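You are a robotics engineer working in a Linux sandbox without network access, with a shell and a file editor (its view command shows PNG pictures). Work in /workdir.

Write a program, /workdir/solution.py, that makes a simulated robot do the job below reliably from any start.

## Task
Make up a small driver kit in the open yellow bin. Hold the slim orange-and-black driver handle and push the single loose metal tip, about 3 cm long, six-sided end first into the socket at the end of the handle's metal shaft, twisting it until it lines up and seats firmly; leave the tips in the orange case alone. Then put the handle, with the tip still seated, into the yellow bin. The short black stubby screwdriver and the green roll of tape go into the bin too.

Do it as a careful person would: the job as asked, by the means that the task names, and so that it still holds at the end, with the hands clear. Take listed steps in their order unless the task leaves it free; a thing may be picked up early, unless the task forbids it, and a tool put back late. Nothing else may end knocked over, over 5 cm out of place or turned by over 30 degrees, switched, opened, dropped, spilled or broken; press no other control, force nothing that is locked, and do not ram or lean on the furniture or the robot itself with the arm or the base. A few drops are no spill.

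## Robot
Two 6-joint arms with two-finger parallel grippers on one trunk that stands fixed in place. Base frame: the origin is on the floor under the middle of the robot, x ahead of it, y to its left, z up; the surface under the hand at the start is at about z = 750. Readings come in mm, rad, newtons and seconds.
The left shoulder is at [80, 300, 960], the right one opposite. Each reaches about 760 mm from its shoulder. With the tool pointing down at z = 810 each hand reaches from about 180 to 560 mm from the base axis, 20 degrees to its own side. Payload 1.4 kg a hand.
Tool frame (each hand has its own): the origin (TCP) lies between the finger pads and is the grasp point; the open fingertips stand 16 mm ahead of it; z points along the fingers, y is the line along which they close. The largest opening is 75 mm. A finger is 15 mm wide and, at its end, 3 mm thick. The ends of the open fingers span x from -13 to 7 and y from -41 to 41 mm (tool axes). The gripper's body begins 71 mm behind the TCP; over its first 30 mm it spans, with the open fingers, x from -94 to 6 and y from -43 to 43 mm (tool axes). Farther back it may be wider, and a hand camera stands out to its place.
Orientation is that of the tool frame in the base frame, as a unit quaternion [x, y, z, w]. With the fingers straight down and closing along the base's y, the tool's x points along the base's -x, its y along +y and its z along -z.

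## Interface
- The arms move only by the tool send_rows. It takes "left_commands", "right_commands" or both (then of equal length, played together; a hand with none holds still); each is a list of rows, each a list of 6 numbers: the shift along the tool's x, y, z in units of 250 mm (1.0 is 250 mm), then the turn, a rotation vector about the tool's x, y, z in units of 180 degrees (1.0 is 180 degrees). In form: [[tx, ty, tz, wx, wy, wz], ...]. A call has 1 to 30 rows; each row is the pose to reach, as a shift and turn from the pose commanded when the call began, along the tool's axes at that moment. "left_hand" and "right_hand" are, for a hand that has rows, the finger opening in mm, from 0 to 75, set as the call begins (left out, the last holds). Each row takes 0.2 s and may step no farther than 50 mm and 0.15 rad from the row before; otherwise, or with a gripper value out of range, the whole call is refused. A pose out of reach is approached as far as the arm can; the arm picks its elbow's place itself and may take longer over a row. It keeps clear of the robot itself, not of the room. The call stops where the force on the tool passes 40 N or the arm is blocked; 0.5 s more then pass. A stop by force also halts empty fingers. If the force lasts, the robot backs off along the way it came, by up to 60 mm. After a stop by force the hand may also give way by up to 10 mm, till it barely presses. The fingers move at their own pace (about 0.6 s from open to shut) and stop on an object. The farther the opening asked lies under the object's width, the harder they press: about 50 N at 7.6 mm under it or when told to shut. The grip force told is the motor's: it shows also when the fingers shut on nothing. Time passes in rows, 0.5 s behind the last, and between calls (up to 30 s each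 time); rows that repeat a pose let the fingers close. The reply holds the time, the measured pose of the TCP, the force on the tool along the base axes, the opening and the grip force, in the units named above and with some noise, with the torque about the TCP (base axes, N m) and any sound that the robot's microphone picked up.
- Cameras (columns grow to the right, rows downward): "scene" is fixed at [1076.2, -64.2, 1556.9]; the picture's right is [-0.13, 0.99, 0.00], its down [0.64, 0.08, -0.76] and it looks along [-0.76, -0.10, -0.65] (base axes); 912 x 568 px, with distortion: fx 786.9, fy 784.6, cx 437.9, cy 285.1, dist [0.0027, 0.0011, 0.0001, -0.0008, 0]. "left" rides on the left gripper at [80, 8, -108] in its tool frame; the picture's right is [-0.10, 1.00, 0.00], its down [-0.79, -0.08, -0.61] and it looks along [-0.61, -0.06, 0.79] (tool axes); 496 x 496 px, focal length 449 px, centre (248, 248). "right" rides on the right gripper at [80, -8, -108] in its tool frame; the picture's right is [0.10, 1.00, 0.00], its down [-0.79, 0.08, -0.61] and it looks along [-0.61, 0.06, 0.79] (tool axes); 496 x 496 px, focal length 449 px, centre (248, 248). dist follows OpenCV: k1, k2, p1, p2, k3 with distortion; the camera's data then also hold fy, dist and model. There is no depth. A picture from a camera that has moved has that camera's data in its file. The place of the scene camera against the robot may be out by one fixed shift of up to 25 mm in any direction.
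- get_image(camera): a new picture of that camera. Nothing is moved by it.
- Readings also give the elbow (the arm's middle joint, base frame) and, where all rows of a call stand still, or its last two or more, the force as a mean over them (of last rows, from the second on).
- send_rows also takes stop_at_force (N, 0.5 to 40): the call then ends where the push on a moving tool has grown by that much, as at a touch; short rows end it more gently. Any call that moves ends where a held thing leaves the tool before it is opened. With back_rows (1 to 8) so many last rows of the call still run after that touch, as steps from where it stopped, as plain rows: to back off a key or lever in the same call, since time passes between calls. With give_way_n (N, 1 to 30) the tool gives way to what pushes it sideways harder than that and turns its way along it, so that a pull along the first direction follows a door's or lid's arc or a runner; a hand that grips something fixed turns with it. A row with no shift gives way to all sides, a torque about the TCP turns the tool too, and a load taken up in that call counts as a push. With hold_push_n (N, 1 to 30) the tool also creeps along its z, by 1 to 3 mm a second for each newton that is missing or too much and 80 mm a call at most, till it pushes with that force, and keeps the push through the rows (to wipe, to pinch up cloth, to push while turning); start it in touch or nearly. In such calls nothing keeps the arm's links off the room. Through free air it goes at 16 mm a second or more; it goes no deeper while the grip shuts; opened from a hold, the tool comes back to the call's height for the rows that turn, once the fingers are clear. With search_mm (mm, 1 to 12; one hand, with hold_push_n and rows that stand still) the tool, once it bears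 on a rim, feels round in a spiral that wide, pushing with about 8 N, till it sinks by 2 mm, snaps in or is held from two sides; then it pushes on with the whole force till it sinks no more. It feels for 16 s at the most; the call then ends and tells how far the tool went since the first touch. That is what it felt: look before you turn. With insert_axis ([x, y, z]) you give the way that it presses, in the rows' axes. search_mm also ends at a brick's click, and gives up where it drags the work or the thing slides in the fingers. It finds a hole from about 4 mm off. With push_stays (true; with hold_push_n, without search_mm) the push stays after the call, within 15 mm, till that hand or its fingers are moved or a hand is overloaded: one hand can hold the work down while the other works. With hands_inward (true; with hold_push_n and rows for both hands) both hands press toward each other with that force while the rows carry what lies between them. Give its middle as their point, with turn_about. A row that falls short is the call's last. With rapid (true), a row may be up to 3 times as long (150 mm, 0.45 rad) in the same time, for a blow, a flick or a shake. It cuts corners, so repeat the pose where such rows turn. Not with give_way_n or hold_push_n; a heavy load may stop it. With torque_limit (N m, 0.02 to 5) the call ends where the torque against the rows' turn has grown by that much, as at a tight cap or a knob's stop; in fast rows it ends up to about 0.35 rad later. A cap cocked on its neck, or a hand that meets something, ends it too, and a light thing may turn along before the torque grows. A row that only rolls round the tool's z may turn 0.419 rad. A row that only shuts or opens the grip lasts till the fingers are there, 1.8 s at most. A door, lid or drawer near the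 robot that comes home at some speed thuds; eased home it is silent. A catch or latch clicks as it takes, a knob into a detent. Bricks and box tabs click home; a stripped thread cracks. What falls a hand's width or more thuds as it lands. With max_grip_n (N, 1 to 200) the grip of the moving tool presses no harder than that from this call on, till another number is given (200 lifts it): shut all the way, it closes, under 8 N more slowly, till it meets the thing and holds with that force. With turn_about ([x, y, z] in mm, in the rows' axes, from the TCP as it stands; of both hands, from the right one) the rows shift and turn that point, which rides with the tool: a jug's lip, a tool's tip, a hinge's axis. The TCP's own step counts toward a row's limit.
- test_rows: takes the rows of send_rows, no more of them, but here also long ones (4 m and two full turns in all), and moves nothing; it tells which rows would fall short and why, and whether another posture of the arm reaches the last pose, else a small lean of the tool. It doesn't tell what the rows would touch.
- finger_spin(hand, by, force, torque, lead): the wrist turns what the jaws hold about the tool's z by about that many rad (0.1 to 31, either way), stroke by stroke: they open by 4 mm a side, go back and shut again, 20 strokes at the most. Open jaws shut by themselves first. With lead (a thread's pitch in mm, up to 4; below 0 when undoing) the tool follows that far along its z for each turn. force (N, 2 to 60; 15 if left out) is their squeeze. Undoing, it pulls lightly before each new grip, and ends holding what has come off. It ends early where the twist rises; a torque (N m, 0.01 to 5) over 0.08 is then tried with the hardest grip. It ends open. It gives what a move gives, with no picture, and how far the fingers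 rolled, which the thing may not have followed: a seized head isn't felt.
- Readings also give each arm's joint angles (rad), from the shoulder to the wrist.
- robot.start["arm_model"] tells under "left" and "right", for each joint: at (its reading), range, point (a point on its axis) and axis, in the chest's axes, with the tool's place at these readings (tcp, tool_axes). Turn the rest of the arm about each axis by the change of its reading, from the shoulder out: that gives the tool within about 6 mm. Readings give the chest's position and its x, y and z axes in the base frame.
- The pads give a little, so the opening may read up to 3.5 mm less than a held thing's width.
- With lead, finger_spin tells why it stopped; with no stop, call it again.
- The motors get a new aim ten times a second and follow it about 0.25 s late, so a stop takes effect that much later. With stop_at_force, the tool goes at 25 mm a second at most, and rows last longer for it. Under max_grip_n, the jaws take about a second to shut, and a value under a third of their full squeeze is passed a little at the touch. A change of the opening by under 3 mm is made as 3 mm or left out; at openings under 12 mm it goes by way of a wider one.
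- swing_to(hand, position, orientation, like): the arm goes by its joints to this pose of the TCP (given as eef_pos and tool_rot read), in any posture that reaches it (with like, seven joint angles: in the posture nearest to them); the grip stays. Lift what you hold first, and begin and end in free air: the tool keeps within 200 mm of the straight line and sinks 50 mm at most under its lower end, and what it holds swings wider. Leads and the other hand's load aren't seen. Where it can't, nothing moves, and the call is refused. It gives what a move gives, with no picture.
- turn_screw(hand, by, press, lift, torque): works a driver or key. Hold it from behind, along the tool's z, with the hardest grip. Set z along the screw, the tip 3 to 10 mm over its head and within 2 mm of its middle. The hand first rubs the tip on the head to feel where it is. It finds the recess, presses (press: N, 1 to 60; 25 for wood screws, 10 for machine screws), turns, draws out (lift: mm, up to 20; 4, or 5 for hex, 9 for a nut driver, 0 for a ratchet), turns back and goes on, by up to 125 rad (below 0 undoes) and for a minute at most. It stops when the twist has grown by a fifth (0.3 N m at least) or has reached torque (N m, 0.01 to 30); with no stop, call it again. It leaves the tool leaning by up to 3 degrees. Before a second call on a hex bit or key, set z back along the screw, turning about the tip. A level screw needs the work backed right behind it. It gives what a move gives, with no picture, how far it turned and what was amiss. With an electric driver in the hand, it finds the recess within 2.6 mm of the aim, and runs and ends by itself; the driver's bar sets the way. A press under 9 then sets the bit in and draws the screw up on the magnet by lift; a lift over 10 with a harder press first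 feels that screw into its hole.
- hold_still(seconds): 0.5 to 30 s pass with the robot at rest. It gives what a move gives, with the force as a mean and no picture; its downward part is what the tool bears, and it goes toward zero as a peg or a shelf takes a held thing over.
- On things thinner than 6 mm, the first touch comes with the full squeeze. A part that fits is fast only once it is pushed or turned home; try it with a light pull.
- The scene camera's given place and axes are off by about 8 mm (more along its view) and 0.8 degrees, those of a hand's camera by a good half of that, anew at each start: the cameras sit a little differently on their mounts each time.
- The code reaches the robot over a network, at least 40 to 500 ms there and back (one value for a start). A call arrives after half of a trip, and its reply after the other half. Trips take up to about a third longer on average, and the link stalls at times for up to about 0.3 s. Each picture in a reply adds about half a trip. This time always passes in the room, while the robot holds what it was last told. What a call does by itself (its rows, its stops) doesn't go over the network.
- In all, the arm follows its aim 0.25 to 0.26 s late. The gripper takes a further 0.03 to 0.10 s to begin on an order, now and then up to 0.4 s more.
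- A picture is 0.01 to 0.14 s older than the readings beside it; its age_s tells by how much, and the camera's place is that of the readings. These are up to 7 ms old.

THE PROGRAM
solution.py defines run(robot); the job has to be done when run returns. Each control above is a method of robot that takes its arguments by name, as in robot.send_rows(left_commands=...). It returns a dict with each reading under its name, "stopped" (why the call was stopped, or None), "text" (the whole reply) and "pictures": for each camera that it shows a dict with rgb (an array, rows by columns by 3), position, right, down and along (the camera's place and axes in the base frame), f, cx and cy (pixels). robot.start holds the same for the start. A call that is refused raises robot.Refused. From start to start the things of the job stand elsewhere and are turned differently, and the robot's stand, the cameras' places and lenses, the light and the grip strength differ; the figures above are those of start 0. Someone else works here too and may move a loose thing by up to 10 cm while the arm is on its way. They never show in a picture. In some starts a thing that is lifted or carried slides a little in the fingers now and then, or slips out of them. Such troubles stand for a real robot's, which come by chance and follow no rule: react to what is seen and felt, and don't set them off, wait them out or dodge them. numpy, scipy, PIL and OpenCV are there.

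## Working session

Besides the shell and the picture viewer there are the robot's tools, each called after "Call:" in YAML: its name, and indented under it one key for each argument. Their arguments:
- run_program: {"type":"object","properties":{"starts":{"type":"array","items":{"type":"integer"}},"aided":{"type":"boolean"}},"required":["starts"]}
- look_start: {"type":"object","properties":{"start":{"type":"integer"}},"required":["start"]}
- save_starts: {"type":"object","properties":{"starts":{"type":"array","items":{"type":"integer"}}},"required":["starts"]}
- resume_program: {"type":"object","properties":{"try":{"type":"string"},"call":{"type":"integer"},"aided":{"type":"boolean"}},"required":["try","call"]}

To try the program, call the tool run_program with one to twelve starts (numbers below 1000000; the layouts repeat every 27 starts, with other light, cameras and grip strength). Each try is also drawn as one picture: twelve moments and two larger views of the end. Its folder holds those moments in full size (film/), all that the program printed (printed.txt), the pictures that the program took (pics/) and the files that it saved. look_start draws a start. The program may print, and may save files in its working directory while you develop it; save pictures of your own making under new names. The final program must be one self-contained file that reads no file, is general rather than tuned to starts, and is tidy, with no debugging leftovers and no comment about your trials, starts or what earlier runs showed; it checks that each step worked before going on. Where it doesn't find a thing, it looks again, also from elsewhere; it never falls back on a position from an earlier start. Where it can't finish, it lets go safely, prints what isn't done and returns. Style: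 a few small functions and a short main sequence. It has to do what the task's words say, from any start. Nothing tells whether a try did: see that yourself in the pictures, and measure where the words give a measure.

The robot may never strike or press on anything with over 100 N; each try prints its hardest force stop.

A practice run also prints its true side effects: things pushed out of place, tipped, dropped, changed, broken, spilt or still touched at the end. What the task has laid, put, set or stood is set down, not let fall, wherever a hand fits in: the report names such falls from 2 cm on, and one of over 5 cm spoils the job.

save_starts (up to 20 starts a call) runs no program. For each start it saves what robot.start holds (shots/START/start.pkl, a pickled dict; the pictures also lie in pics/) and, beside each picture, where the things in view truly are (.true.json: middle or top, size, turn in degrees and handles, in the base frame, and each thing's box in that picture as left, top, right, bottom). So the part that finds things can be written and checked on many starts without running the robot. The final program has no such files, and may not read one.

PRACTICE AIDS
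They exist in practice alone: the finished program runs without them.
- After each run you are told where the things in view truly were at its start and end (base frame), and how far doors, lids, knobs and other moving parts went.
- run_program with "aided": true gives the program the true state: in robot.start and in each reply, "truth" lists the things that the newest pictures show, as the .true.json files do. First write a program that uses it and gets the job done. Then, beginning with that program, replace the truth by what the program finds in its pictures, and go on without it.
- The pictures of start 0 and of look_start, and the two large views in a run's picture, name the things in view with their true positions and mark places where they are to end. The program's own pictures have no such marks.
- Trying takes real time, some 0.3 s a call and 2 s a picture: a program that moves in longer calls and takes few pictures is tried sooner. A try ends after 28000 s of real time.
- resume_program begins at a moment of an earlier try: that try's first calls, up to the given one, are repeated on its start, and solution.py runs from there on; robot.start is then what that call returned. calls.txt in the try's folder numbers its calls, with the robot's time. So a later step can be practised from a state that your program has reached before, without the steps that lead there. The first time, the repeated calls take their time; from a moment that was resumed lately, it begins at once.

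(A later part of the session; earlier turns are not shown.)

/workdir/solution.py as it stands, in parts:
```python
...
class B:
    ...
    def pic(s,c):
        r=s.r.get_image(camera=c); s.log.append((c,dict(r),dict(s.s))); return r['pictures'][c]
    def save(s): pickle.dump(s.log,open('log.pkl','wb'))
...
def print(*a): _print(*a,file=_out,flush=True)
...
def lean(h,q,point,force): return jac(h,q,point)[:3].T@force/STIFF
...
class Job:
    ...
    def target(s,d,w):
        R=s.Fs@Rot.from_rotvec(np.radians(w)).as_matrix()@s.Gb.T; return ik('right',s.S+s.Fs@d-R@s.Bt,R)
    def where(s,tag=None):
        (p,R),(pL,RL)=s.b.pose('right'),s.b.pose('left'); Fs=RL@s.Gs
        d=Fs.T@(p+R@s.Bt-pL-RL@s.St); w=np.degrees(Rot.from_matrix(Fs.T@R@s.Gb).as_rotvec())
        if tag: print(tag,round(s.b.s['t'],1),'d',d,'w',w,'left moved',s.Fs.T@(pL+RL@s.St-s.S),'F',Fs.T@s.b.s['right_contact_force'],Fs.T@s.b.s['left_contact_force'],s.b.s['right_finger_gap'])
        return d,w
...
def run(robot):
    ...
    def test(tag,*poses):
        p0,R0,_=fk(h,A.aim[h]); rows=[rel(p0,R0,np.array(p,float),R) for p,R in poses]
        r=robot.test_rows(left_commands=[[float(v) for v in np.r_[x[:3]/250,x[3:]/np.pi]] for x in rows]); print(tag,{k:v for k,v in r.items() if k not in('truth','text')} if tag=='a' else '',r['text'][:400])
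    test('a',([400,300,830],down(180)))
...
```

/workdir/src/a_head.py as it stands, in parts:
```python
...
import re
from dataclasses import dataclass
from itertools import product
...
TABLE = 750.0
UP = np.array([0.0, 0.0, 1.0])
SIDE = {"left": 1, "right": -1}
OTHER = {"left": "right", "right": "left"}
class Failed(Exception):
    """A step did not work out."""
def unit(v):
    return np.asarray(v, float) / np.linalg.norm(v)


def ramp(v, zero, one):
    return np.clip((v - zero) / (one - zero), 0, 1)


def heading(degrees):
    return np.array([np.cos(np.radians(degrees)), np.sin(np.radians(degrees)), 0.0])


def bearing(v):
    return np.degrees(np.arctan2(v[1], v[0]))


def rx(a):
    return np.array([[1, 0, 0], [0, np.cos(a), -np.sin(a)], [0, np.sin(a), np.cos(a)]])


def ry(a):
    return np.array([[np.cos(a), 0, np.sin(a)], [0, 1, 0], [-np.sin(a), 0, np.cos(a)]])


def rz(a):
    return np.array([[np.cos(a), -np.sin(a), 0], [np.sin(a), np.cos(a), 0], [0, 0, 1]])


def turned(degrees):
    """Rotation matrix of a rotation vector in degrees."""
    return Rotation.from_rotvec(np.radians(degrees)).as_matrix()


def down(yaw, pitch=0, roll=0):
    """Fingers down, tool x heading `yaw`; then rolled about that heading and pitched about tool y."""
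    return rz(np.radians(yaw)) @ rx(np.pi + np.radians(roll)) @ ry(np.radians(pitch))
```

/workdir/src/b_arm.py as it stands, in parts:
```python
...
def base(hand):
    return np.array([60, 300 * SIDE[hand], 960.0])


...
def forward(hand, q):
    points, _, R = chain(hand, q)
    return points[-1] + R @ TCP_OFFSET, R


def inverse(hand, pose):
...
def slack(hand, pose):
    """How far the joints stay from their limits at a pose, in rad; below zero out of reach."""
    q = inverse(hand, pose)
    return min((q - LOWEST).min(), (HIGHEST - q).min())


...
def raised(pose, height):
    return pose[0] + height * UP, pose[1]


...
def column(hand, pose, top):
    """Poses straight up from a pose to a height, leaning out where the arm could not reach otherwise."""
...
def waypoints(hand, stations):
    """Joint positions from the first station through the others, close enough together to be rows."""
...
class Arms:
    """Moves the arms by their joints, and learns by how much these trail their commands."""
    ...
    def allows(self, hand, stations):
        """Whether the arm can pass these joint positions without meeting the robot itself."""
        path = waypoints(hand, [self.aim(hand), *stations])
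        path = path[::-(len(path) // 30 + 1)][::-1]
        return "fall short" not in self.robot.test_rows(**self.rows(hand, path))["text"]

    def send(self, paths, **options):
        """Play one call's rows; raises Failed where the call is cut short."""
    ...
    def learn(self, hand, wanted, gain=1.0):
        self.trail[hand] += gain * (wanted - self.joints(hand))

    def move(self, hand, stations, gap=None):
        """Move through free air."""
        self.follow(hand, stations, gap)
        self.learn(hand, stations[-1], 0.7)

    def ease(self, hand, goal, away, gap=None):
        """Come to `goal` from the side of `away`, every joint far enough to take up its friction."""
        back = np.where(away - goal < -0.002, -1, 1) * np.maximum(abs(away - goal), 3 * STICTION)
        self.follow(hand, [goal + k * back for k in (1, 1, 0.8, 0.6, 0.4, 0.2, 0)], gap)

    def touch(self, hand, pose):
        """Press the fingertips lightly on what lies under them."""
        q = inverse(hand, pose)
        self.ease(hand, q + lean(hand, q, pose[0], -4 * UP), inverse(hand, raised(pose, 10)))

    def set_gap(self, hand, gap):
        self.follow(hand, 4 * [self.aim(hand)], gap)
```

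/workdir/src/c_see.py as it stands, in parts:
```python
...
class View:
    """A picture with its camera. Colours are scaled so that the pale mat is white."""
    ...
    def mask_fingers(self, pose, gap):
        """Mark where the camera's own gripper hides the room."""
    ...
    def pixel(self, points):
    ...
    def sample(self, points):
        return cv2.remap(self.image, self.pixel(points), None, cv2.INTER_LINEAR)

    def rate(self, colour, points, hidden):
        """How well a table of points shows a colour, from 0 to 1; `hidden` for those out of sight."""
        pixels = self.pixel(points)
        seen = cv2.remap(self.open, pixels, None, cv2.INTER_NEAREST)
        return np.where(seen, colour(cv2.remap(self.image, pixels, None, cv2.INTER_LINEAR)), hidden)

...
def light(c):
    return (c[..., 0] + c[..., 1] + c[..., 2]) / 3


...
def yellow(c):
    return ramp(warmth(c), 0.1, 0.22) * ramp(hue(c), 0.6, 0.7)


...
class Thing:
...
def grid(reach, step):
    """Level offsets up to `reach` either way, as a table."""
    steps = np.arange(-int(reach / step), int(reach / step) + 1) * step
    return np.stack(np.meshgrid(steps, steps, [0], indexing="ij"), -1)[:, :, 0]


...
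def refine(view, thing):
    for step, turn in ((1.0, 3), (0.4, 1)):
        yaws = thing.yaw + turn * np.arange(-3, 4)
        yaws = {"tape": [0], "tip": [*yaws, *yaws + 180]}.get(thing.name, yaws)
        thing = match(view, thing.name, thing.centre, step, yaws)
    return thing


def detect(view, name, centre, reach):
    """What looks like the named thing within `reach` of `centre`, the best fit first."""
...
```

View /tmp/a.png

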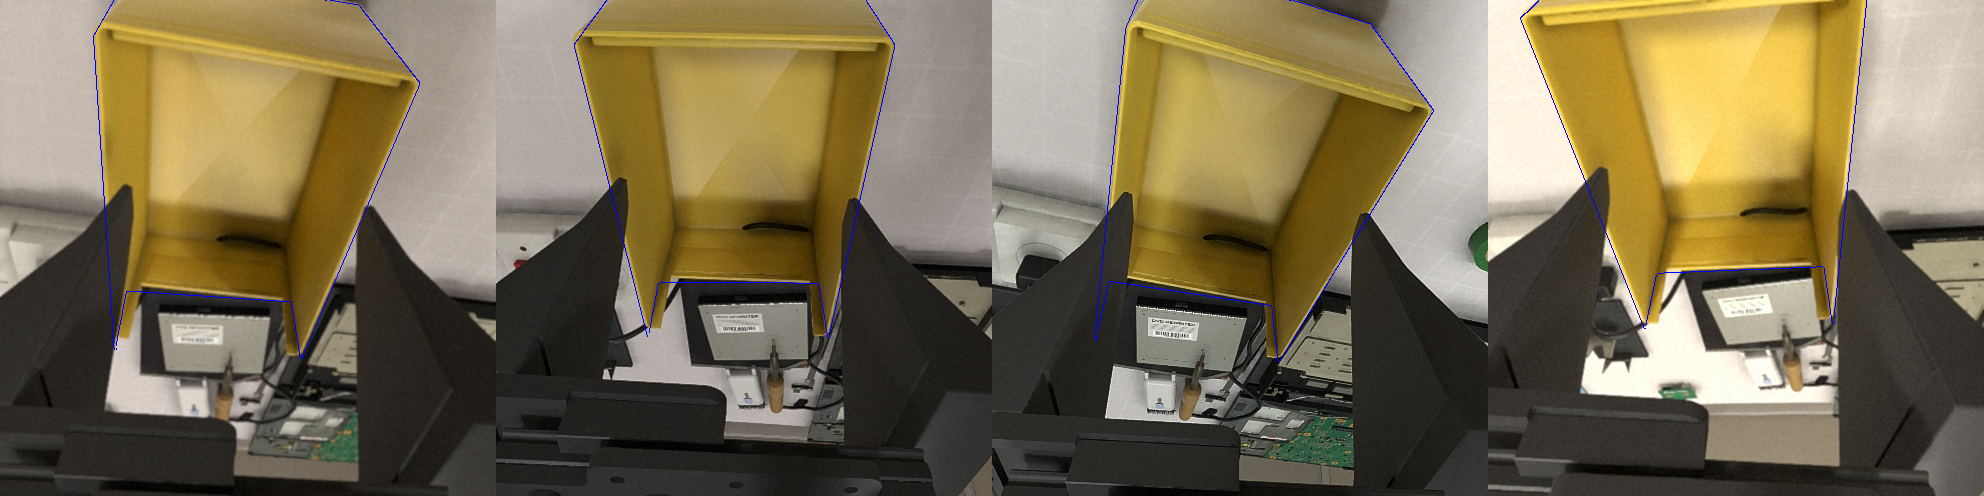

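```bash
cd /workdir; cat > src/d_bin.py <<'E'
# ---------------------------------------------------------------- the bin

BIN_LENGTH, BIN_WIDTH, BIN_HEIGHT, BIN_FRONT = 235, 150, 125, 65


@dataclass
class Bin:
    """The middle of the bin's floor, and the heading of its length toward the low front wall."""
    centre: np.ndarray
    yaw: float

    def point(self, along, across, height):
        """A point by its distance from the back wall, from the centre line and from the floor."""
        return self.centre + rz(np.radians(self.yaw)) @ [along - BIN_LENGTH / 2, across, height]

    def distance(self, points):
        half = np.array([BIN_LENGTH, BIN_WIDTH, BIN_HEIGHT]) / 2
        local = (points - self.centre) @ rz(np.radians(self.yaw)) - UP * half
        return np.linalg.norm(np.maximum(abs(local) - half, 0), axis=-1)

    def covers(self, point):
        return self.distance(np.append(point[:2], TABLE + 50)) == 0

    def faces(self):
        corners = np.array([(0, -1), (0, 1), (1, 1), (1, -1)]) * [BIN_LENGTH, BIN_WIDTH / 2]
        tops = (BIN_HEIGHT, BIN_HEIGHT, BIN_FRONT, BIN_HEIGHT)
        faces = [[(*a, 0), (*b, 0), (*b, top), (*a, top)] for a, b, top in zip(corners, np.roll(corners, -1, 0), tops)]
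        return np.array([[self.point(*corner) for corner in face] for face in [*faces, np.c_[corners, [0] * 4]]])


def fit_bin(view, guess, hand=None):
    """The bin near a guess whose outline best matches the yellow in a view, and how well it does.
    From a hand at a given place the view's height and tilt are fitted too."""
    colour = yellow(view.image)
    gain = colour - (0.3 + 0.7 * mat(view.image)) * (1 - colour) * view.open

    def outline(x):
        faces = Bin(guess.centre + [x[0], x[1], 0], guess.yaw + x[2] / 2).faces()
        if hand is not None:
            faces = hand + (faces + x[3] * UP - hand) @ turned(heading(guess.yaw + 90) * x[4] / 5)
        mask = np.zeros(gain.shape, np.uint8)
        for pixels in view.pixel(faces):
            cv2.fillConvexPoly(mask, (pixels * 16).astype(np.int32), 1, shift=4)
        return mask > 0

    x = np.zeros(3 if hand is None else 5)
    for step in (30, 15, 8):
        simplex = x + step * np.r_[np.eye(len(x)), [[-0.3] * len(x)]]
        x = optimize.minimize(lambda x: -gain[outline(x)].sum() / gain.size, x, method="Nelder-Mead",
                              options={"initial_simplex": simplex, "xatol": 0.5, "fatol": 1e-4}).x
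    match = gain[outline(x)].sum() / max(colour.sum(), 0.3 * outline(x).sum(), 1)
    return Bin(guess.centre + [x[0], x[1], 0], guess.yaw + x[2] / 2), match


def spot_bin(view):
    """A rough place of the bin, and how well it matches the view."""
    blob = cv2.GaussianBlur(view.rate(yellow, FLOOR + 65 * UP, 0), (0, 0), 5)
    centre = FLOOR.reshape(-1, 3)[blob.argmax()] + 3 * UP
    fits = [fit_bin(view, Bin(centre, bearing(centre) + turn)) for turn in (-45, 0, 45)]
    return max(fits, key=lambda fit: fit[1])


E
cat > src/e_eyes.py <<'E'
# ---------------------------------------------------------------- the cameras

def camera_axes(picture):
    return np.column_stack([picture["right"], picture["down"], picture["along"]])


def fingertips(gray):
    """The pixels of the two open fingertips, which stand dark before a brighter ground."""
    gray, found = cv2.GaussianBlur(gray, (0, 0), 0.8), []
    for left, top in ((50, 120), (296, 120)):
        window = gray[top:top + 170, left:left + 150]
        level = (np.percentile(window[-25:], 15) + np.median(window[:60])) / 2
        labels, _ = ndimage.label(window <= level)
        rows, columns = np.nonzero(labels == 1 + np.bincount(labels[-1], minlength=2)[1:].argmax())
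        first = rows.min(initial=170)
        found.append([left + np.median(np.append(columns[rows <= first + 3], 75)), top + first - 0.5])
    return np.array(found)


class Eyes:
    """Takes views. Learns from the fingertips where each hand camera sits, and keeps a map of the bare mat."""

    def __init__(self, robot, arms):
        self.robot, self.arms = robot, arms
        self.given, self.place, self.axes, self.brightest = {}, {}, {}, {}
        for hand in SIDE:
            picture, (p, R) = robot.start["pictures"][hand], arms.pose(hand)
            self.given[hand] = self.place[hand] = (picture["position"] - p) @ R
            self.axes[hand] = R.T @ camera_axes(picture)
            self.brightest[hand] = picture["rgb"].mean(2)
        self.bare = np.zeros(FLOOR.shape[:2])

    def calibrate(self, hand, picture):
        self.brightest[hand] = np.maximum(self.brightest[hand], picture["rgb"].mean(2))
        flat = (fingertips(self.brightest[hand]) + 0.5 - [picture["cx"], picture["cy"]]) / picture["f"]
        rays = np.c_[flat, [1, 1]] @ self.axes[hand].T
        rays /= rays[:, 2:]
        place = [6, 0, 16] - rays.mean(0) * 78 / (rays[1, 1] - rays[0, 1])
        if np.linalg.norm(place - self.given[hand]) < 16 and abs(rays[0, 0] - rays[1, 0]) < 0.03:
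            self.place[hand] = place

    def view(self, camera):
        picture = self.robot.get_image(camera=camera)["pictures"][camera]
        if camera == "scene":
            return View(picture, np.array(picture["position"]), camera_axes(picture))
        if self.arms.gap(camera) > 73:
            self.calibrate(camera, picture)
        p, R = self.arms.pose(camera)
        view = View(picture, p + R @ self.place[camera], R @ self.axes[camera])
        view.mask_fingers((p, R), self.arms.gap(camera))
        return view

    def chart(self, view, centre, reach):
        near = np.linalg.norm((FLOOR - centre)[..., :2], axis=-1) < reach
        self.bare = np.where(near, view.rate(mat, FLOOR, self.bare), self.bare)

    def room(self, points):
        """How far points lie from anything but bare mat."""
        free = ndimage.distance_transform_edt(np.pad(self.bare[1:-1, 1:-1] > 0.5, 1)) * 10
        return ndimage.map_coordinates(free, (points - FLOOR[0, 0]).T[:2] / 10, order=1)


E
cat > src/f_grip.py <<'E'
# ---------------------------------------------------------------- handling things

LOW, HIGH = 835, 945  # heights of the TCP that clear the things on the mat, and the bin
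HAND_BODY = np.array([(x, side * y, z) for side in (-1, 0, 1) for x, y, z in (
    (0, 41, 16), (7, 55, -25), (-25, 55, -25), (7, 68, -68), (-45, 68, -68), (-94, 68, -68), (-94, 43, -101),
    (50, 10, -108), (100, 15, -98), (-100, 45, -166), (0, 45, -166), (-44, 45, -240))])
WIDTH = {"tip": 4, "handle": 18, "stubby": 35, "tape": 12}
SURE = {"tip": 0.7, "handle": 0.5, "stubby": 0.7, "tape": 0.75}


@dataclass
class Grip:
    """How a hand takes a thing: its heading against the thing's, its pitch, the TCP's place ahead of and
    beside the thing's centre, and a skew that the closing fingers take out."""
    turn: float
    pitch: float
    ahead: float
    beside: float = 0
    skew: float = 0

    def pose(self, thing):
        yaw = thing.yaw + self.turn
        p = thing.centre + rz(np.radians(yaw)) @ [self.ahead, self.beside, 0]
        return np.append(p[:2], TABLE + 15), down(yaw + self.skew, self.pitch)


def wall_grips(pitches):
    return [Grip(turn, pitch, -pitch / 5, beside)
            for turn, pitch, beside in product(range(0, 360, 30), pitches, (-25, 25))]


def any_grips(name):
    pitches = (20, 0, -20, -35)
    if name == "tape":
        return wall_grips(pitches[:3])
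    return [Grip(turn, pitch, -pitch / 5, 0, skew) for turn, pitch, skew in product((0, 180), pitches, (0, -25, 25))]


class Bench:
    """Finds, takes and sets down the things of the job."""

    def __init__(self, robot):
        self.arms = Arms(robot)
        self.eyes = Eyes(robot, self.arms)
        self.held = {}  # hand: the thing's name and the grip
        self.last_seen = {}
        self.bin = None

    def free_hands(self):
        return [hand for hand in SIDE if hand not in self.held]

    def bin_distance(self, pose):
        return self.bin.distance(pose[0] + HAND_BODY @ pose[1].T).min() if self.bin else 0

    def comfort(self, hand, pose):
        """From 1 for a pose well within reach and clear of the bin down to 0 for one that cannot be taken."""
        value = min(slack(hand, pose) / 0.3, 1) - 0.25
        if value > 0:
            value = min(value, slack(hand, raised(pose, 25)) / 0.2 - 0.1, self.bin_distance(pose) / 50 - 0.2)
        return max(value, 0) / 0.75

    def route(self, hand, goal):
        """Joint stations up, across and down to a pose, as low as the bin allows; None if there is no way."""
        start = forward(hand, self.arms.aim(hand))
        for height in (LOW, HIGH):
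            up, back = ([inverse(hand, p) for p in column(hand, pose, height)] for pose in (start, goal))
            across = [forward(hand, q) for q in waypoints(hand, [up[-1], back[-1]])]
            if height == HIGH or all(self.bin_distance(pose) > 30 and pose[0][2] > LOW - 20 for pose in across):
                if self.arms.allows(hand, up + back[::-1]):
                    return up + back[::-1]

    def travel(self, hand, goal, gap=None):
        stations = self.route(hand, goal)
        if not stations:
            raise Failed(f"the {hand} arm has no way to {goal[0].round()}")
        self.arms.move(hand, stations, gap)
        self.check_hold(hand)

    def stand_clear(self, hand, point):
        """Take a hand away from a point at which the other is to work. With a load it stays low over the mat."""
        p, R = self.arms.pose(hand)
        if np.linalg.norm((p - point)[:2]) > 300 and (point[1] - p[1]) * SIDE[hand] < -250:
            return
        if hand in self.held:
            places = FLOOR[::3, ::3].reshape(-1, 3)
            places = places[((point[1] - places[:, 1]) * SIDE[hand] < -310) & (self.eyes.room(places) > 20)]
            for place in sorted(places, key=lambda place: np.linalg.norm(place - p))[:60]:
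                pose = np.append(place[:2], LOW), down(bearing(base(hand) - place), self.held[hand][1].pitch)
                if self.comfort(hand, pose) > 0.5 and self.route(hand, pose):
                    return self.travel(hand, pose)
        self.park(hand)

    def park(self, hand):
        out = 30 * SIDE[hand]
        self.travel(hand, (base(hand) + 280 * heading(out) + 15 * UP, down(out + 180)))

    def look_at(self, hand, point, height=HIGH, swing=0):
        """A view of a point on the table from a free hand, or None if the hand cannot get there."""
        yaw = bearing(base(hand) - point) + swing
        for pitch in (10, 0, -10, -20, -30, -40):
            R = down(yaw, pitch)
            eye, sight = R @ self.eyes.given[hand], R @ [-0.42, 0, 1]
            p = point - eye + sight * (height + eye[2] - point[2]) / sight[2]
            out = (p - base(hand)) * [1, 1, 0]
            pose = p + unit(out) * max(0, 240 - np.linalg.norm(out)), R
            if slack(hand, pose) > 0.1 and (height >= HIGH or self.bin_distance(pose) > 45):
                self.stand_clear(OTHER[hand], p)
                if self.route(hand, pose):
                    self.travel(hand, pose, 75)
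                    view = self.eyes.view(hand)
                    self.eyes.chart(view, point, 220)
                    return view

    def sweep(self):
        """Views of the whole table within reach."""
        yield self.eyes.view("scene")
        for inward, radius, hand in product((45, 10, -25, -60), (470, 300), self.free_hands()):
            view = self.look_at(hand, (base(hand) + radius * heading(-inward * SIDE[hand])) * [1, 1, 0] + TABLE * UP)
            if view:
                yield view

    def find_bin(self):
        for view in self.sweep():
            guess, match = spot_bin(view)
            if match > 0.15 and self.look_at_bin(guess):
                return
        raise Failed("the bin was not found")

    def look_at_bin(self, guess):
        """Fit the bin from above its back wall; returns the view, or None if it is not there."""
        for _ in range(3):
            pose = column("right", (guess.point(15, 0, 0), down(guess.yaw + 180, -10)), 975)[-1]
            self.stand_clear("left", pose[0])
            self.travel("right", pose, None if "right" in self.held else 75)
            view = self.eyes.view("right")
            found, match = fit_bin(view, guess, self.arms.pose("right")[0])
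            if match < 0.6:
                found, match = spot_bin(view)
            elif np.linalg.norm(found.centre - guess.centre) < 45 and abs(found.yaw - guess.yaw) < 15:
                self.bin = found
                return view
            if match < 0.2:
                return None
            guess = found

    def candidates(self, view, name, centre, reach):
        return [thing for thing in detect(view, name, centre, reach) if not self.bin.covers(thing.centre)]

    def guesses(self, name):
        if name in self.last_seen:
            yield self.last_seen[name]
        for view in self.sweep():
            found = self.candidates(view, name, FLOOR.mean((0, 1)), 520)
            yield from (thing for thing in found if thing.score > 0.6 * SURE[name])

    def examine(self, guess):
        """Look at a guess from high up and then from close by. Returns the thing if it is there."""
        hand = min(self.free_hands(), key=lambda hand: np.linalg.norm(guess.centre - base(hand)))
        for swing in (0, 60 * SIDE[hand], -60 * SIDE[hand]):
            view = self.look_at(hand, guess.centre, HIGH, swing)
            found = view and self.candidates(view, guess.name, guess.centre, 160)
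            if found and found[0].score > SURE[guess.name]:
                view = self.look_at(hand, found[0].centre, LOW, swing)
                closer = view and self.candidates(view, guess.name, found[0].centre, 130)
                return closer[0] if closer and closer[0].score > SURE[guess.name] else found[0]
            if found and found[0].score > 0.6 * SURE[guess.name]:
                guess = found[0]
            elif guess.score < SURE[guess.name]:
                break

    def find(self, name):
        for guess in self.guesses(name):
            thing = self.examine(guess)
            if thing:
                self.last_seen[name] = thing
                return thing
        raise Failed(f"the {name} was not found")

    def choose_grip(self, thing, hand, grips):
        """The best of these grips that a hand can take on a thing, or None."""
        radius = np.linalg.norm((thing.centre - base(hand))[:2])
        natural = np.interp(radius, [200, 320, 480, 620], [20, 0, 0, -30])
        rated = []
        for grip in grips:
            p, R = pose = grip.pose(thing)
            comfort = self.comfort(hand, pose)
            if comfort > 0:
                outer_finger = p + rz(np.radians(thing.yaw + grip.turn)) @ [0, 1.8 * grip.beside, 0]
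                room = min(self.eyes.room(outer_finger[None])[0], 30) if grip.beside else 0
                rated.append((comfort + room / 25 - abs(grip.pitch - natural) / 50 - abs(grip.skew) / 40, grip))
        for _, grip in sorted(rated, key=lambda pair: -pair[0])[:12]:
            self.stand_clear(OTHER[hand], thing.centre)
            if self.route(hand, raised(grip.pose(thing), -8)):
                return grip

    def choose_place(self, name, hand, grip, taker=None, grips=()):
        """Where a hand can lay a thing on bare mat so that `taker` can take it with one of `grips`."""
        places = FLOOR[::3, ::3].reshape(-1, 3) + SHAPES[name].height * UP
        for arm in {hand, taker or hand}:
            places = places[abs(np.linalg.norm((places - base(arm))[:, :2], axis=1) - 400) < 130]
        rooms = np.minimum(self.eyes.room(places), 110)
        rated = []
        for k, yaw in product(np.argsort(-rooms)[:25], range(0, 360, 20)):
            thing = Thing(name, places[k], yaw, 1.0)
            comfort = self.comfort(hand, grip.pose(thing))
            if comfort > 0 and taker:
                comfort = min(comfort, max(self.comfort(taker, g.pose(thing)) for g in grips if not g.skew))
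            if comfort > 0:
                rated.append((rooms[k] / 50 + comfort, thing))
        if not rated:
            raise Failed(f"there is no room to lay the {name} down")
        return max(rated, key=lambda pair: pair[0])[1]

    def check_hold(self, hand):
        if hand in self.held and abs(self.arms.gap(hand) - WIDTH[self.held[hand][0]] + 1) > 1.5 + WIDTH[self.held[hand][0]] / 8:
            raise Failed(f"the {hand} hand does not hold the {self.held[hand][0]}")

    def sight(self, hand, thing, table_error=0):
        """The thing again, as a hand right over it sees it."""
        view = self.eyes.view(hand)
        view.origin[2] -= table_error
        seen = refine(view, match(view, thing.name, thing.centre, 3, thing.yaw + np.arange(-12, 13, 6)))
        if seen.score < 0.4 * SURE[thing.name] or (thing.name != "tape" and abs(seen.yaw - thing.yaw) > 30):
            raise Failed(f"the {thing.name} does not lie as it did")
        return replace(seen, yaw=thing.yaw) if thing.name == "tape" else seen

    def pick(self, hand, thing, grip):
        name, arms = thing.name, self.arms
        self.travel(hand, raised(grip.pose(thing), max(2 * SHAPES[name].height + 10, 24)), WIDTH[name] + 18)
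        thing, table_error = self.sight(hand, thing), 0
        for _ in range(6):
            goal = raised(grip.pose(thing), table_error)
            arms.touch(hand, goal)
            p = arms.pose(hand)[0]
            table_error = p[2] - TABLE - 15
            if table_error > 12:
                raise Failed(f"the fingers came down on top of something at the {name}")
            arms.learn(hand, inverse(hand, (np.append(goal[0][:2], p[2]), goal[1])), 0.8)
            thing = self.sight(hand, thing, table_error)
            ahead, beside, _ = (p - grip.pose(thing)[0]) @ rz(np.radians(thing.yaw + grip.turn))
            if abs(ahead) < (0.9 if name == "tip" else 3.5) and abs(beside) < 4:
                break
        self.held[hand] = name, grip
        arms.set_gap(hand, 0)
        self.check_hold(hand)
        self.lift(hand, raised(goal, 10))

    def lift(self, hand, pose, height=LOW):
        self.arms.move(hand, [inverse(hand, p) for p in column(hand, pose, height)])
        self.check_hold(hand)

    def put(self, hand, pose):
        """Set the held thing down, let go and lift the hand away."""
        self.travel(hand, raised(pose, 15))
        self.arms.touch(hand, pose)
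        self.check_hold(hand)
        name, _ = self.held.pop(hand)
        self.arms.set_gap(hand, WIDTH[name] + 12)
        self.lift(hand, raised(pose, 10))

    def lay_down(self, hand, taker=None, grips=()):
        name, grip = self.held[hand]
        place = self.choose_place(name, hand, grip, taker, grips)
        if OTHER[hand] in self.free_hands():
            self.look_at(OTHER[hand], place.centre)
            place = self.choose_place(name, hand, grip, taker, grips)
        self.stand_clear(OTHER[hand], place.centre)
        self.last_seen[name] = place
        self.put(hand, grip.pose(place))

    def fetch(self, name, hand, grips):
        """Get a thing into a hand with one of these grips, laying it down in between where needed."""
        for _ in range(3):
            for holder, (held, grip) in list(self.held.items()):
                if held == name and holder == hand and replace(grip, skew=0) in grips:
                    return
                if held == name or holder == hand:
                    self.lay_down(holder, *((hand, grips) if held == name else ()))
            thing = self.find(name)
            helpers = sorted(self.free_hands(), key=lambda free: np.linalg.norm(thing.centre - base(free)))
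            for taker, choice in [(hand, grips)] + [(helper, any_grips(name)) for helper in helpers]:
                grip = self.choose_grip(thing, taker, choice)
                if grip:
                    self.pick(taker, thing, replace(grip))
                    self.held[taker] = name, replace(grip, skew=0)
                    break
            else:
                raise Failed(f"the {name} cannot be reached")
        raise Failed(f"the {name} could not be brought into the {hand} hand")


E
cat > src/g_mate.py <<'E'
# ---------------------------------------------------------------- seating the tip

TIP_GRIPS = [Grip(0, 0, -5.5, 0, skew) for skew in (0, -10, 10, -20, 20, -30, 30)]
HANDLE_GRIPS = [Grip(0, -20, 10)]


def find_end(view, point, axis, colour, radius, length, reach):
    """The end of a coloured rod that runs along `axis` from near `point`, and how clearly it shows."""
    across, _ = view.frame(point, axis)
    s, t = np.arange(-reach - 4, reach + length, 0.2), np.arange(-reach - radius - 2, reach + radius + 2, 0.2)
    strip = colour(view.strip(point, axis, across, s, t)).astype(np.float32)
    s, t = np.meshgrid(np.arange(-4, length, 0.2), np.arange(-radius - 2, radius + 2, 0.2), indexing="ij")
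    rod, front, sides = (s > 0) & (abs(t) < radius), (s < 0) & (abs(t) < radius), (s > 0) & (abs(t) > radius)
    kernel = rod / rod.sum() - front / front.sum() / 2 - sides / sides.sum() / 2
    score = cv2.matchTemplate(strip, kernel.astype(np.float32), cv2.TM_CCORR)
    i, j = np.unravel_index(score.argmax(), score.shape)
    return point + axis * (0.2 * i - reach) + across * (0.2 * j - reach), score[i, j]


def fit_rod(view, point, axis, parts):
    """Move a rod's axis onto its two edges in a view. Parts are (from, to, radius)."""
    radii = np.array([part[2] for part in parts])
    for reach in (0.9, 0.6, 0.4):
        across, _ = view.frame(point, axis)
        design, offsets, weights = [], [], []
        for k, side in product(range(len(parts)), (-1, 1)):
            s, t = np.arange(*parts[k][:2], 0.2), side * radii[k] + np.arange(-reach, reach, 0.03)
            edge = view.strip(point, axis, across, s, t + 0.2) - view.strip(point, axis, across, s, t - 0.2)
            edge = ndimage.gaussian_filter(np.linalg.norm(edge, axis=2), (1, 3), mode="nearest")
            best = edge.argmax(1)
            design += [[1, along, *side * np.eye(len(parts))[k]] for along in s]
            offsets += list(t[best] - side * radii[k])
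            weights += list(ramp(edge.max(1), 0, 0.15) * (best > 0) * (best < len(t) - 1))
        design, robust = np.array(design), np.array(weights)
        for scale in (0.4, 0.3, 0.2, 0.15, 0.1, 0.1):
            normal = design.T * robust @ design + np.diag([0.01, 0.1] + [2] * len(parts))
            x = np.linalg.solve(normal, design.T * robust @ offsets)
            robust = weights / (1 + ((offsets - design @ x) / scale) ** 2) ** 2
        point, axis, radii = point + across * x[0], unit(axis + across * x[1]), radii + x[2:]
    return point, axis


def find_hole(view, point, axis):
    """The middle of the six-sided hole in the socket's face, and the direction to one of its corners."""
    across, toward = view.frame(point, axis)

    def contrast(centres, twist, apothem, step):
        angles = twist + np.pi / 6 + np.repeat(np.arange(6), 5)[:, None] * np.pi / 3
        normal = np.cos(angles) * toward + np.sin(angles) * across
        rim = apothem * (normal + np.tile(np.linspace(-0.42, 0.42, 5), 6)[:, None] * np.cross(axis, normal))
        outer, inner = (np.log(light(view.sample(centres[:, None] + rim + k * normal)) + 0.05) for k in (step, -step))
        return np.sort(outer - inner, axis=1)[:, :24].mean(1)

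    centres = point + np.arange(-3, 3, 0.2)[:, None] * axis
    point = centres[contrast(centres, 0, 2.2, 0.9).argmax()]
    centres = point + grid(0.7, 0.05).reshape(-1, 3) @ [axis, across, toward]
    trials = list(product(np.radians(np.arange(-30, 30, 1.5)), (2.0, 2.1, 2.2, 2.3)))
    scores = np.array([contrast(centres, *trial, 0.2) for trial in trials])
    trial, centre = np.unravel_index(scores.argmax(), scores.shape)
    return centres[centre], toward * np.cos(trials[trial][0]) + across * np.sin(trials[trial][0])


def find_shaft(view, mouth, axis, reach):
    """The socket's mouth and axis from the orange shaft behind it, and how clearly that shows."""
    behind = 12 * axis + 3 * view.frame(mouth, axis)[1]
    end, score = find_end(view, mouth + behind, axis, orange, 3.85, 12, reach)
    return *fit_rod(view, end - behind, axis, [(3, 10, 4.95), (16, 26, 3.85)]), score


def frame_of(axis, second):
    third = unit(np.cross(axis, second))
    return np.column_stack([axis, np.cross(third, axis), third])


def compose(pose, inner):
    return pose[0] + pose[1] @ inner[0], pose[1] @ inner[1]


def invert(pose):
    return -pose[0] @ pose[1], pose[1].T


def measure_socket(view, pose):
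    """The socket in the left tool's frame: x leads into it, y to a corner."""
    p, R = pose
    nominal = ry(np.radians(20)) @ rz(np.pi) @ rx(np.pi / 2)
    mouth, axis, score = find_shaft(view, p + R @ [42, 0, -8], R @ nominal[:, 0], 12)
    if score < 0.4:
        raise Failed("the handle does not sit well in the fingers")
    mouth, corner = find_hole(view, mouth, axis)
    frames = [R.T @ frame_of(axis, corner) @ rx(k * np.pi / 3) for k in range(6)]
    return (mouth - p) @ R, max(frames, key=lambda frame: frame[:, 1] @ nominal[:, 1])


def measure_tip(view, pose):
    """The tip's six-sided end in the right tool's frame: x points out of it, y to a corner."""
    p, R = pose
    end, axis = p + R @ [18, 0, 14], -R[:, 0]
    top = 2 * view.frame(end, axis)[1]
    end, score = find_end(view, end - top, axis, brass, 2.2, 6, 6)
    end, axis = fit_rod(view, end + top, axis, [(1.5, (end - p) @ R[:, 0] - 8, 2.25)])
    if score < 0.4:
        raise Failed("the tip does not sit well in the fingers")
    return (end - p) @ R, frame_of(-axis @ R, [0, 1, 0])


class Mating:
    """Brings the held tip into the held socket. A key is (offset, turn in degrees, force) of the tip,
    in the socket's frame."""

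    def __init__(self, bench):
        self.bench, self.arms, self.eyes = bench, bench.arms, bench.eyes
        self.shift, self.bend = np.zeros(3), np.zeros(3)  # where the readings of the two arms disagree
        self.measure()

    def measure(self):
        self.socket = measure_socket(self.eyes.view("left"), self.arms.pose("left"))
        self.tip = measure_tip(self.eyes.view("right"), self.arms.pose("right"))

    def mouth(self):
        p, R = compose(self.arms.pose("left"), self.socket)
        return p + self.shift, Rotation.from_rotvec(self.bend).as_matrix() @ R

    def offset(self):
        return compose(invert(self.mouth()), compose(self.arms.pose("right"), self.tip))[0]

    def hands_at(self, mouth, apart):
        return {"left": compose(mouth, invert(self.socket)),
                "right": compose(compose(mouth, ([-apart, 0, 0], np.eye(3))), invert(self.tip))}

    def meet(self):
        """Bring both hands to a place where each camera sees both parts before the bare mat."""
        rated, bare = [], ndimage.gaussian_filter(self.eyes.bare, 3)
        for x, y, yaw, roll in product(range(260, 470, 30), range(-80, 250, 30), range(-70, -10, 10), (35, 45, 55)):
            mouth = np.array([x, y, 830.0]), down(yaw, 0, roll)
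            poses = self.hands_at(mouth, 10)
            value = min(self.bench.comfort(hand, pose) for hand, pose in poses.items())
            if value > 0:
                ground = [mouth[0]]
                for hand, (p, R) in poses.items():
                    ray = mouth[0] - p - R @ self.eyes.place[hand]
                    ground.append(mouth[0] + ray * (TABLE - 830) / ray[2])
                ground = ndimage.map_coordinates(bare, (ground - FLOOR[0, 0]).T[:2] / 10, order=1)
                rated.append((value + ground.sum() - abs(roll - 45) / 100 - abs(yaw + 40) / 300, mouth))
        if not rated:
            raise Failed("there is no place for the hands to meet")
        mouth = max(rated, key=lambda pair: pair[0])[1]
        far, near = self.hands_at(mouth, 60), self.hands_at(mouth, 20)
        self.bench.travel("left", near["left"])
        self.bench.travel("right", compose(far["right"], ([0, 0, -40], np.eye(3))))
        for hand in SIDE:
            self.arms.move(hand, [inverse(hand, far[hand]), inverse(hand, near[hand])])

    def look(self, reach):
        """Each camera finds the other hand's part. Returns by how much that moved the socket."""
        right, left, before = self.eyes.view("right"), self.eyes.view("left"), self.shift
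        for reach in (reach, 3):
            mouth, frame = self.mouth()
            seen, axis, score = find_shaft(right, mouth, frame[:, 0], reach)
            if score < 0.4:
                raise Failed("the right camera does not see the socket")
            self.shift, self.bend = self.shift + seen - mouth, self.bend + np.cross(frame[:, 0], axis)
            ray, rise = unit(seen - right.origin), right.frame(seen, axis)[1]
            end, frame = compose(self.arms.pose("right"), self.tip)
            end, back = end - self.shift, Rotation.from_rotvec(-self.bend).apply(-frame[:, 0])
            seen, score = find_end(left, end, back, brass, 2.15, 6, reach)
            if score < 0.4:
                return np.inf
            seen, seen_back = fit_rod(left, seen, back, [(1.5, self.tip[0][0] - 8.5, 2.15)])
            across = left.frame(seen, seen_back)[0]
            self.shift = self.shift - ray * ((seen - end) @ across) / (ray @ across)
            self.bend = self.bend - np.cross(axis, rise) * (back @ across) / (rise @ across)
        return np.linalg.norm(self.shift - before)

    def anchor(self):
        self.target, self.rest = self.mouth(), self.arms.joints("left")
        self.arms.trail["left"] = self.arms.command["left"] - self.rest

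    def joints(self, offset, turn):
        return inverse("right", compose(compose(self.target, (np.array(offset), turned(turn))), invert(self.tip)))

    def place(self, offset, turn, tolerance):
        """Bring the tip to an offset before the mouth, without touching."""
        self.anchor()
        goal, away = self.joints(offset, turn), self.joints(np.subtract(offset, [14, 0, 0]), turn)
        for gain in (1, 1, 0.6, 0.6, 0.6, 0.6):
            self.arms.ease("right", goal, away)
            error = self.offset() - offset
            if np.linalg.norm(error * [0.5, 1, 1]) < tolerance:
                break
            self.arms.learn("right", goal, gain)
        self.key = np.array([offset, turn, [0, 0, 0]], float)
        self.bench.check_hold("right")
        self.bench.check_hold("left")

    def press(self, offset, turn, force, rows=8, **options):
        """Go on to a key, the left arm bearing against the right."""
        keys = np.linspace(self.key, [offset, turn, force], rows + 1)[1:]
        paths, self.key = {"left": [], "right": []}, keys[-1]
        for offset, turn, force in keys:
            q, push = self.joints(offset, turn), self.target[1] @ force
            paths["right"].append(q + lean("right", q, self.target[0], push))
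            paths["left"].append(self.rest + lean("left", self.rest, self.target[0], -push))
        self.arms.send(paths, **options)

    def depth(self):
        return self.offset()[0] - 0.6 - 0.7 * self.key[2, 0]

    def push(self, force, twist):
        """Push straight in, first letting both arms take up what they are off the line."""
        at = [self.offset()[0], 0, 0]
        self.arms.learn("right", self.joints(at, self.key[1]), 0.5)
        self.arms.learn("left", self.rest, 0.5)
        self.press(at, [twist, 0, 0], [force, 0, 0])

    def aim(self):
        """Line the tip up, a little off the mouth's middle and tilted toward it."""
        self.measure()
        self.look(14)
        for _ in range(4):
            self.place([-6, 0, -1], [0, 10, 0], 1.5)
            if self.look(4) < 1.5:
                return self.place([-1.5, 0, -1], [0, 10, 0], 0.6)
        raise Failed("the cameras do not agree where the socket is")

    def enter(self):
        """Dip one edge into the mouth, slide it to the wall, straighten up and twist till the tip sinks."""
        self.press([0.5, 0, -1], [0, 10, 0], [0, 0, 0], 3)
        self.press([0, 0, -1], [0, 10, 0], [1.5, 0, 0], 5)
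        self.press([0.3, 0, 0], [0, 10, 0], [1.5, 0, 1.2])
        self.press([0.5, 0, 0], [0, 0, 0], [1.5, 0, 0.5], 10)
        for twist in (6, -6, 15, -15, 24, -24, 32):
            self.push(3, twist)
            if np.linalg.norm(self.offset()[1:]) > 5:
                break
            if self.depth() > 4:
                return
        raise Failed("the tip did not enter the socket")

    def drive(self):
        """Push till the tip snaps in. Returns whether it did."""
        for force in (4, 6, 9):
            self.push(force, self.key[1, 0] * 0.5)
            if self.arms.sounds[-1:] == ["snap"]:
                return True
        return False

    def let_go(self):
        """Open the fingers round the tip without pulling at it."""
        depth = self.depth()
        self.press([depth + 1.3, 0, 0], self.key[1], [1, 0, 0])
        self.press(*self.key, 3, right_hand=20)
        self.press([depth - 4, 0, 0], self.key[1], [0, 0, 0], 5)

    def withdraw(self):
        pose = forward("right", self.arms.aim("right"))
        self.arms.move("right", [inverse("right", compose(pose, (np.array(step), np.eye(3))))
                                 for step in ([-25, 0, 0], [-60, 0, -40])])


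E
cat > src/h_main.py <<'E'
# ---------------------------------------------------------------- the job

BIN_PLACES = {"handle": (122, -28), "stubby": (122, 16), "tape": (183, 0)}  # from the back wall, from the middle


def seat_tip(bench):
    bench.fetch("handle", "left", HANDLE_GRIPS)
    bench.fetch("tip", "right", TIP_GRIPS)
    mating = Mating(bench)
    mating.meet()
    mating.aim()
    mating.enter()
    seated = mating.drive()
    del bench.held["right"]
    mating.let_go()
    mating.withdraw()
    if not seated:
        raise Failed("no snap")


def bin_pose(bin, name, pitch):
    along, across = BIN_PLACES[name]
    return bin.point(max(along, 122 - 1.1 * pitch), across, 15), down(bin.yaw + 180, pitch, across / 3)


def stow(bench, name):
    pitches = (-20, -30, -40) if name == "tape" else (0, -10, -20, -30)
    pitch = next((p for p in pitches if slack("right", raised(bin_pose(bench.bin, name, p), 20)) > 0.1), None)
    if pitch is None:
        raise Failed("the bin is out of reach")
    grips = wall_grips([pitch]) if name == "tape" else [Grip(0, pitch, -24 * (name == "handle") - pitch / 5)]
    bench.fetch(name, "right", grips)
    bench.look_at_bin(bench.bin)
    bench.put("right", bin_pose(bench.bin, name, pitch))
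    bench.look_at_bin(bench.bin)


def run(robot):
    bench = Bench(robot)
    for hand in SIDE:
        bench.park(hand)
    bench.eyes.chart(bench.eyes.view("scene"), FLOOR[0, 0], np.inf)
    bench.find_bin()
    seat_tip(bench)
    for name in ("handle", "stubby", "tape"):
        stow(bench, name)
    bench.park("right")
E
sed -i 's/from dataclasses import dataclass/from dataclasses import dataclass, replace/' src/a_head.py
cat > dev_tail.py <<'E'


# ---- development only
import pickle, traceback, time
np.set_printoptions(precision=1, suppress=True, linewidth=200)
_out = open('out.txt', 'w'); _log = []; _st = {'n': 0, 'depth': 0}
def note(*a): print(' ' * _st['depth'] + f"[{_st['n']}]", *a, file=_out, flush=True)
def _fmt(x):
    if isinstance(x, Thing): return f'{x.name}{x.centre[:2]} {x.yaw:.0f} s{x.score:.2f}'
    if isinstance(x, Grip): return f'G({x.turn},{x.pitch},{x.ahead},{x.beside},{x.skew})'
    if isinstance(x, Bin): return f'bin{x.centre[:2]} {x.yaw:.1f}'
    if isinstance(x, tuple) and len(x) == 2 and getattr(x[1], 'shape', 0) == (3, 3): return f'{x[0]} x{x[1][:,0].round(2).tolist()} y{x[1][:,1].round(2).tolist()}'
    if isinstance(x, list) and len(x) > 3: return f'list{len(x)}'
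    if isinstance(x, (list, tuple)): return '(' + ', '.join(_fmt(y) for y in x) + ')'
    if isinstance(x, (float, np.floating)): return f'{x:.2f}'
    if isinstance(x, (str, int, np.ndarray, bool, type(None))): return str(x)
    return ''
def _wrap(owner, name, before=False, extra=None):
    f = owner[name] if isinstance(owner, dict) else getattr(owner, name)
    def g(*a, **k):
        if before: note(name, *map(_fmt, a)); _st['depth'] += 1
        try: r = f(*a, **k)
        except Exception as e:
            if not getattr(e, 'noted', 0): e.noted = 1; note('!!', name, repr(e))
            raise
        finally:
            if before: _st['depth'] -= 1
        if not before: note(name, *map(_fmt, a), '->', _fmt(r), extra(*a) if extra else '')
        return r
    if isinstance(owner, dict): owner[name] = g
    else: setattr(owner, name, g)
for n in ('pick', 'put', 'lay_down', 'find', 'look_at_bin'): _wrap(Bench, n, True)
for n in ('candidates', 'choose_grip', 'choose_place', 'sight'): _wrap(Bench, n)
for n in ('fit_bin', 'measure_tip', 'measure_socket'): _wrap(globals(), n)
_wrap(Arms, 'touch', extra=lambda s, h, p: s.pose(h)[0] - p[0])
_wrap(Arms, 'set_gap', extra=lambda s, h, g: s.gap(h))
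_wrap(Mating, 'look', extra=lambda s, r: f'shift {s.shift} bend {np.degrees(s.bend)} off {s.offset()}')
for n in ('place', 'press'): _wrap(Mating, n, extra=lambda s, *a: f'off {s.offset()} {s.arms.sounds} gap {s.arms.gap("right")}')
_wrap(Mating, 'meet', extra=lambda s: _fmt(s.mouth()))
class _Robot:
    def __init__(s, r): s.r, s.start, s.Refused, s.last = r, r.start, r.Refused, r.start
    def __getattr__(s, name):
        def call(**k):
            _st['n'] += 1; rep = getattr(s.r, name)(**k)
            if name == 'get_image':
                pic = dict(rep['pictures'][k['camera']]); _log.append((_st['n'], k['camera'], pic, {a: b for a, b in s.last.items() if a not in ('pictures', 'truth', 'arm_model', 'text')}, rep.get('truth')))
            elif name == 'test_rows':
                if 'fall short' in rep['text']: note('test', rep['text'][:130])
            else:
                s.last = rep
                if rep.get('heard'): note('HEARD', rep['heard'])
                if rep['stopped'] or 'out of reach' in rep['text']: note('STOP', rep['stopped'], [v for a, v in rep.items() if 'out of reach' in a])
            return rep
        return call
_run = run
_Eyes = Eyes.__init__
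def _keep(s, *a): _Eyes(s, *a); _st['eyes'] = s
Eyes.__init__ = _keep
def run(robot):
    try: _run(_Robot(robot))
    except Exception: note(traceback.format_exc()[-900:])
    note('END', _st['eyes'].place, round(time.process_time()))
    pickle.dump(_log, open('log.pkl', 'wb'))
E
cat > build.sh <<'E'
cd /workdir; cat src/*.py > solution.py; [ "$1" = dev ] && cat dev_tail.py >> solution.py; python -m py_compile solution.py && wc -l solution.py
E
sh build.sh dev; python -m pyflakes solution.py 2>&1 | head
```

```text
1203 solution.py
python3.13: No module named pyflakes
```

Call:
run_program:
  starts: [0]
  aided: true

```text
start 0: the program ran to its end; ended at 31 s after 24 calls; force stops 0; side effects: none; picture: runs/021_start0/film.png
truly, at the start (base frame, mm): bit handle middle [470.0, 0.0, 759.0], turned -90.0 degrees; parts bin middle [507.0, -428.0, 816.0], turned 91.0 degrees; insulating tape middle [485.0, -86.0, 759.0], turned -180.0 degrees; stubby screwdriver middle [458.0, 200.0, 766.0], turned -57.0 degrees; T10 star bit middle [430.0, -215.0, 752.0], turned -90.0 degrees; tweezers leg middle [602.0, 153.0, 754.0], turned to -0.0 degrees (shut 0.0, open 6.0); small plastic cup middle [650.0, 380.0, 772.0], turned 90.0 degrees; tweezers middle [608.0, 156.0, 754.0], turned 90.0 degrees; steel parts dish middle [680.0, 200.0, 759.0], turned 86.0 degrees; soldering iron plug middle [665.0, -570.0, 807.0], turned 90.0 degrees; soldering iron cord middle [781.0, -377.0, 778.0]; disc drive tray middle [783.0, -404.0, 764.0], slid to 0.0 (shut 0.0, open 95.0); laptop bottom shell middle [781.0, -117.0, 775.0], turned 90.0 degrees; disc drive middle [794.0, -407.0, 765.0], turned 97.0 degrees; palm rest middle [802.0, -411.0, 756.0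], turned 90.0 degrees; laptop display middle [796.0, -131.0, 758.0], turned 90.0 degrees
truly, at the end (base frame, mm): bit handle middle [470.0, 0.0, 759.0], turned -90.0 degrees; parts bin middle [507.0, -428.0, 816.0], turned 91.0 degrees; insulating tape middle [485.0, -86.0, 759.0], turned -180.0 degrees; stubby screwdriver middle [458.0, 200.0, 766.0], turned -57.0 degrees; tweezers middle [608.0, 156.0, 754.0], turned 90.0 degrees; tweezers leg middle [602.0, 153.0, 754.0], turned to -0.0 degrees (shut 0.0, open 6.0); T10 star bit middle [430.0, -215.0, 752.0], turned -90.0 degrees; steel parts dish middle [680.0, 200.0, 759.0], turned 86.0 degrees; laptop bottom shell middle [781.0, -117.0, 775.0], turned 90.0 degrees; laptop display middle [796.0, -131.0, 758.0], turned 90.0 degrees; soldering iron plug middle [665.0, -570.0, 807.0], turned 90.0 degrees; disc drive eject button middle [729.0, -428.0, 765.0], slid to -0.0 (shut 0.0, open 2.0); bench socket switch middle [665.0, -649.0, 789.0], turned to -14.0 degrees (shut -14.0, open 14.0)
truly, parts that move: tweezers leg turns from 0 (shut) to 6 (open) degrees: -0 at the start, -0 to -0 on the way, -0 at the end; disc drive tray slides from 0 (shut) to 95 (open) mm: 0 at the start, 0 to 0 on the way, 0 at the end; bench socket switch turns from -14 (shut) to 14 (open) degrees: -14 at the start, -14 to -14 on the way, -14 at the end; disc drive eject button slides from 0 (shut) to 2 (open) mm: -0 at the start, -0 to -0 on the way, -0 at the end; bit case lid turns from 0 (shut) to 180 (open) degrees: 180 at the start, 180 to 180 on the way, 180 at the end
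```

```bash
cd /workdir; cat $(ls -d runs/* | tail -1)/out.txt | cut -c1-200
```

```text
[6] fit_bin  bin[ 470. -420.] -86.8 -> (bin[ 467.9 -409.6] -69.9, 0.66) 
[6] fit_bin  bin[ 470. -420.] -41.8 -> (bin[ 480.1 -406.3] 1.8, 0.92) 
[6] fit_bin  bin[ 470. -420.] 3.2 -> (bin[ 480.4 -406.3] 1.7, 0.92) 
[6] look_at_bin  bin[ 480.4 -406.3] 1.7
 [9] fit_bin  bin[ 480.4 -406.3] 1.7 [ 372.  -408.9  976.4] -> (bin[ 507.5 -416.5] 5.0, 0.96) 
[9] find  handle
 [10] candidates   handle [330.  50. 750.] 520 -> (handle[447.   20.6] 179 s0.79, handle[477.   20.2] -1 s0.30) 
 [14] candidates   handle [447.   20.6 759. ] 160 -> (handle[460.   1.] 181 s0.65, handle[272.4 -57.6] 316 s0.08) 
 [18] candidates   handle [460.   1. 759.] 130 -> (handle[465.4   1.6] 180 s0.74, handle[508.6   4. ] 3 s0.22) 
[19] choose_grip  handle[465.4   1.6] 180 s0.74 left (G(0,-20,10,0,0)) -> G(0,-20,10,0,0) 
[19] pick  left handle[465.4   1.6] 180 s0.74 G(0,-20,10,0,0)
 [22] sight  left handle[465.4   1.6] 180 s0.74 -> handle[465.8   2.2] 179 s0.52 
 [23] touch  left [455.8   2.4 765. ] x[-0.94, 0.02, -0.34] y[0.02, 1.0, 0.0] -> None [-2.9  6.3  0.4]
 [24] !! sight Failed('the handle does not lie as it did')
[24] Traceback (most recent call last):
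  File "solution.py", line 1200, in run
    try: _run(_Robot(robot))
         ~~~~^^^^^^^^^^^^^^^
  File "solution.py", line 1137, in run
    seat_tip(bench)
    ~~~~~~~~^^^^^^^
  File "solution.py", line 1100, in seat_tip
    bench.fetch("handle", "left", HANDLE_GRIPS)
    ~~~~~~~~~~~^^^^^^^^^^^^^^^^^^^^^^^^^^^^^^^^
  File "solution.py", line 826, in fetch
    self.pick(taker, thing, replace(grip))
    ~~~~~~~~~^^^^^^^^^^^^^^^^^^^^^^^^^^^^^
  File "solution.py", line 1162, in g
    try: r = f(*a, **k)
             ~^^^^^^^^^
  File "solution.py", line 781, in pick
    thing = self.sight(hand, thing, table_error)
  File "solution.py", line 1162, in g
    try: r = f(*a, **k)
             ~^^^^^^^^^
  File "solution.py", line 766, in sight
    raise Failed(f"the {thing.name} does not lie as it did")
<run_path>.Failed: the handle does not lie as it did

[24] END {'left': array([  78.9,    5. , -101.4]), 'right': array([ 75.4,  -3.9, -99.6])} 4
```

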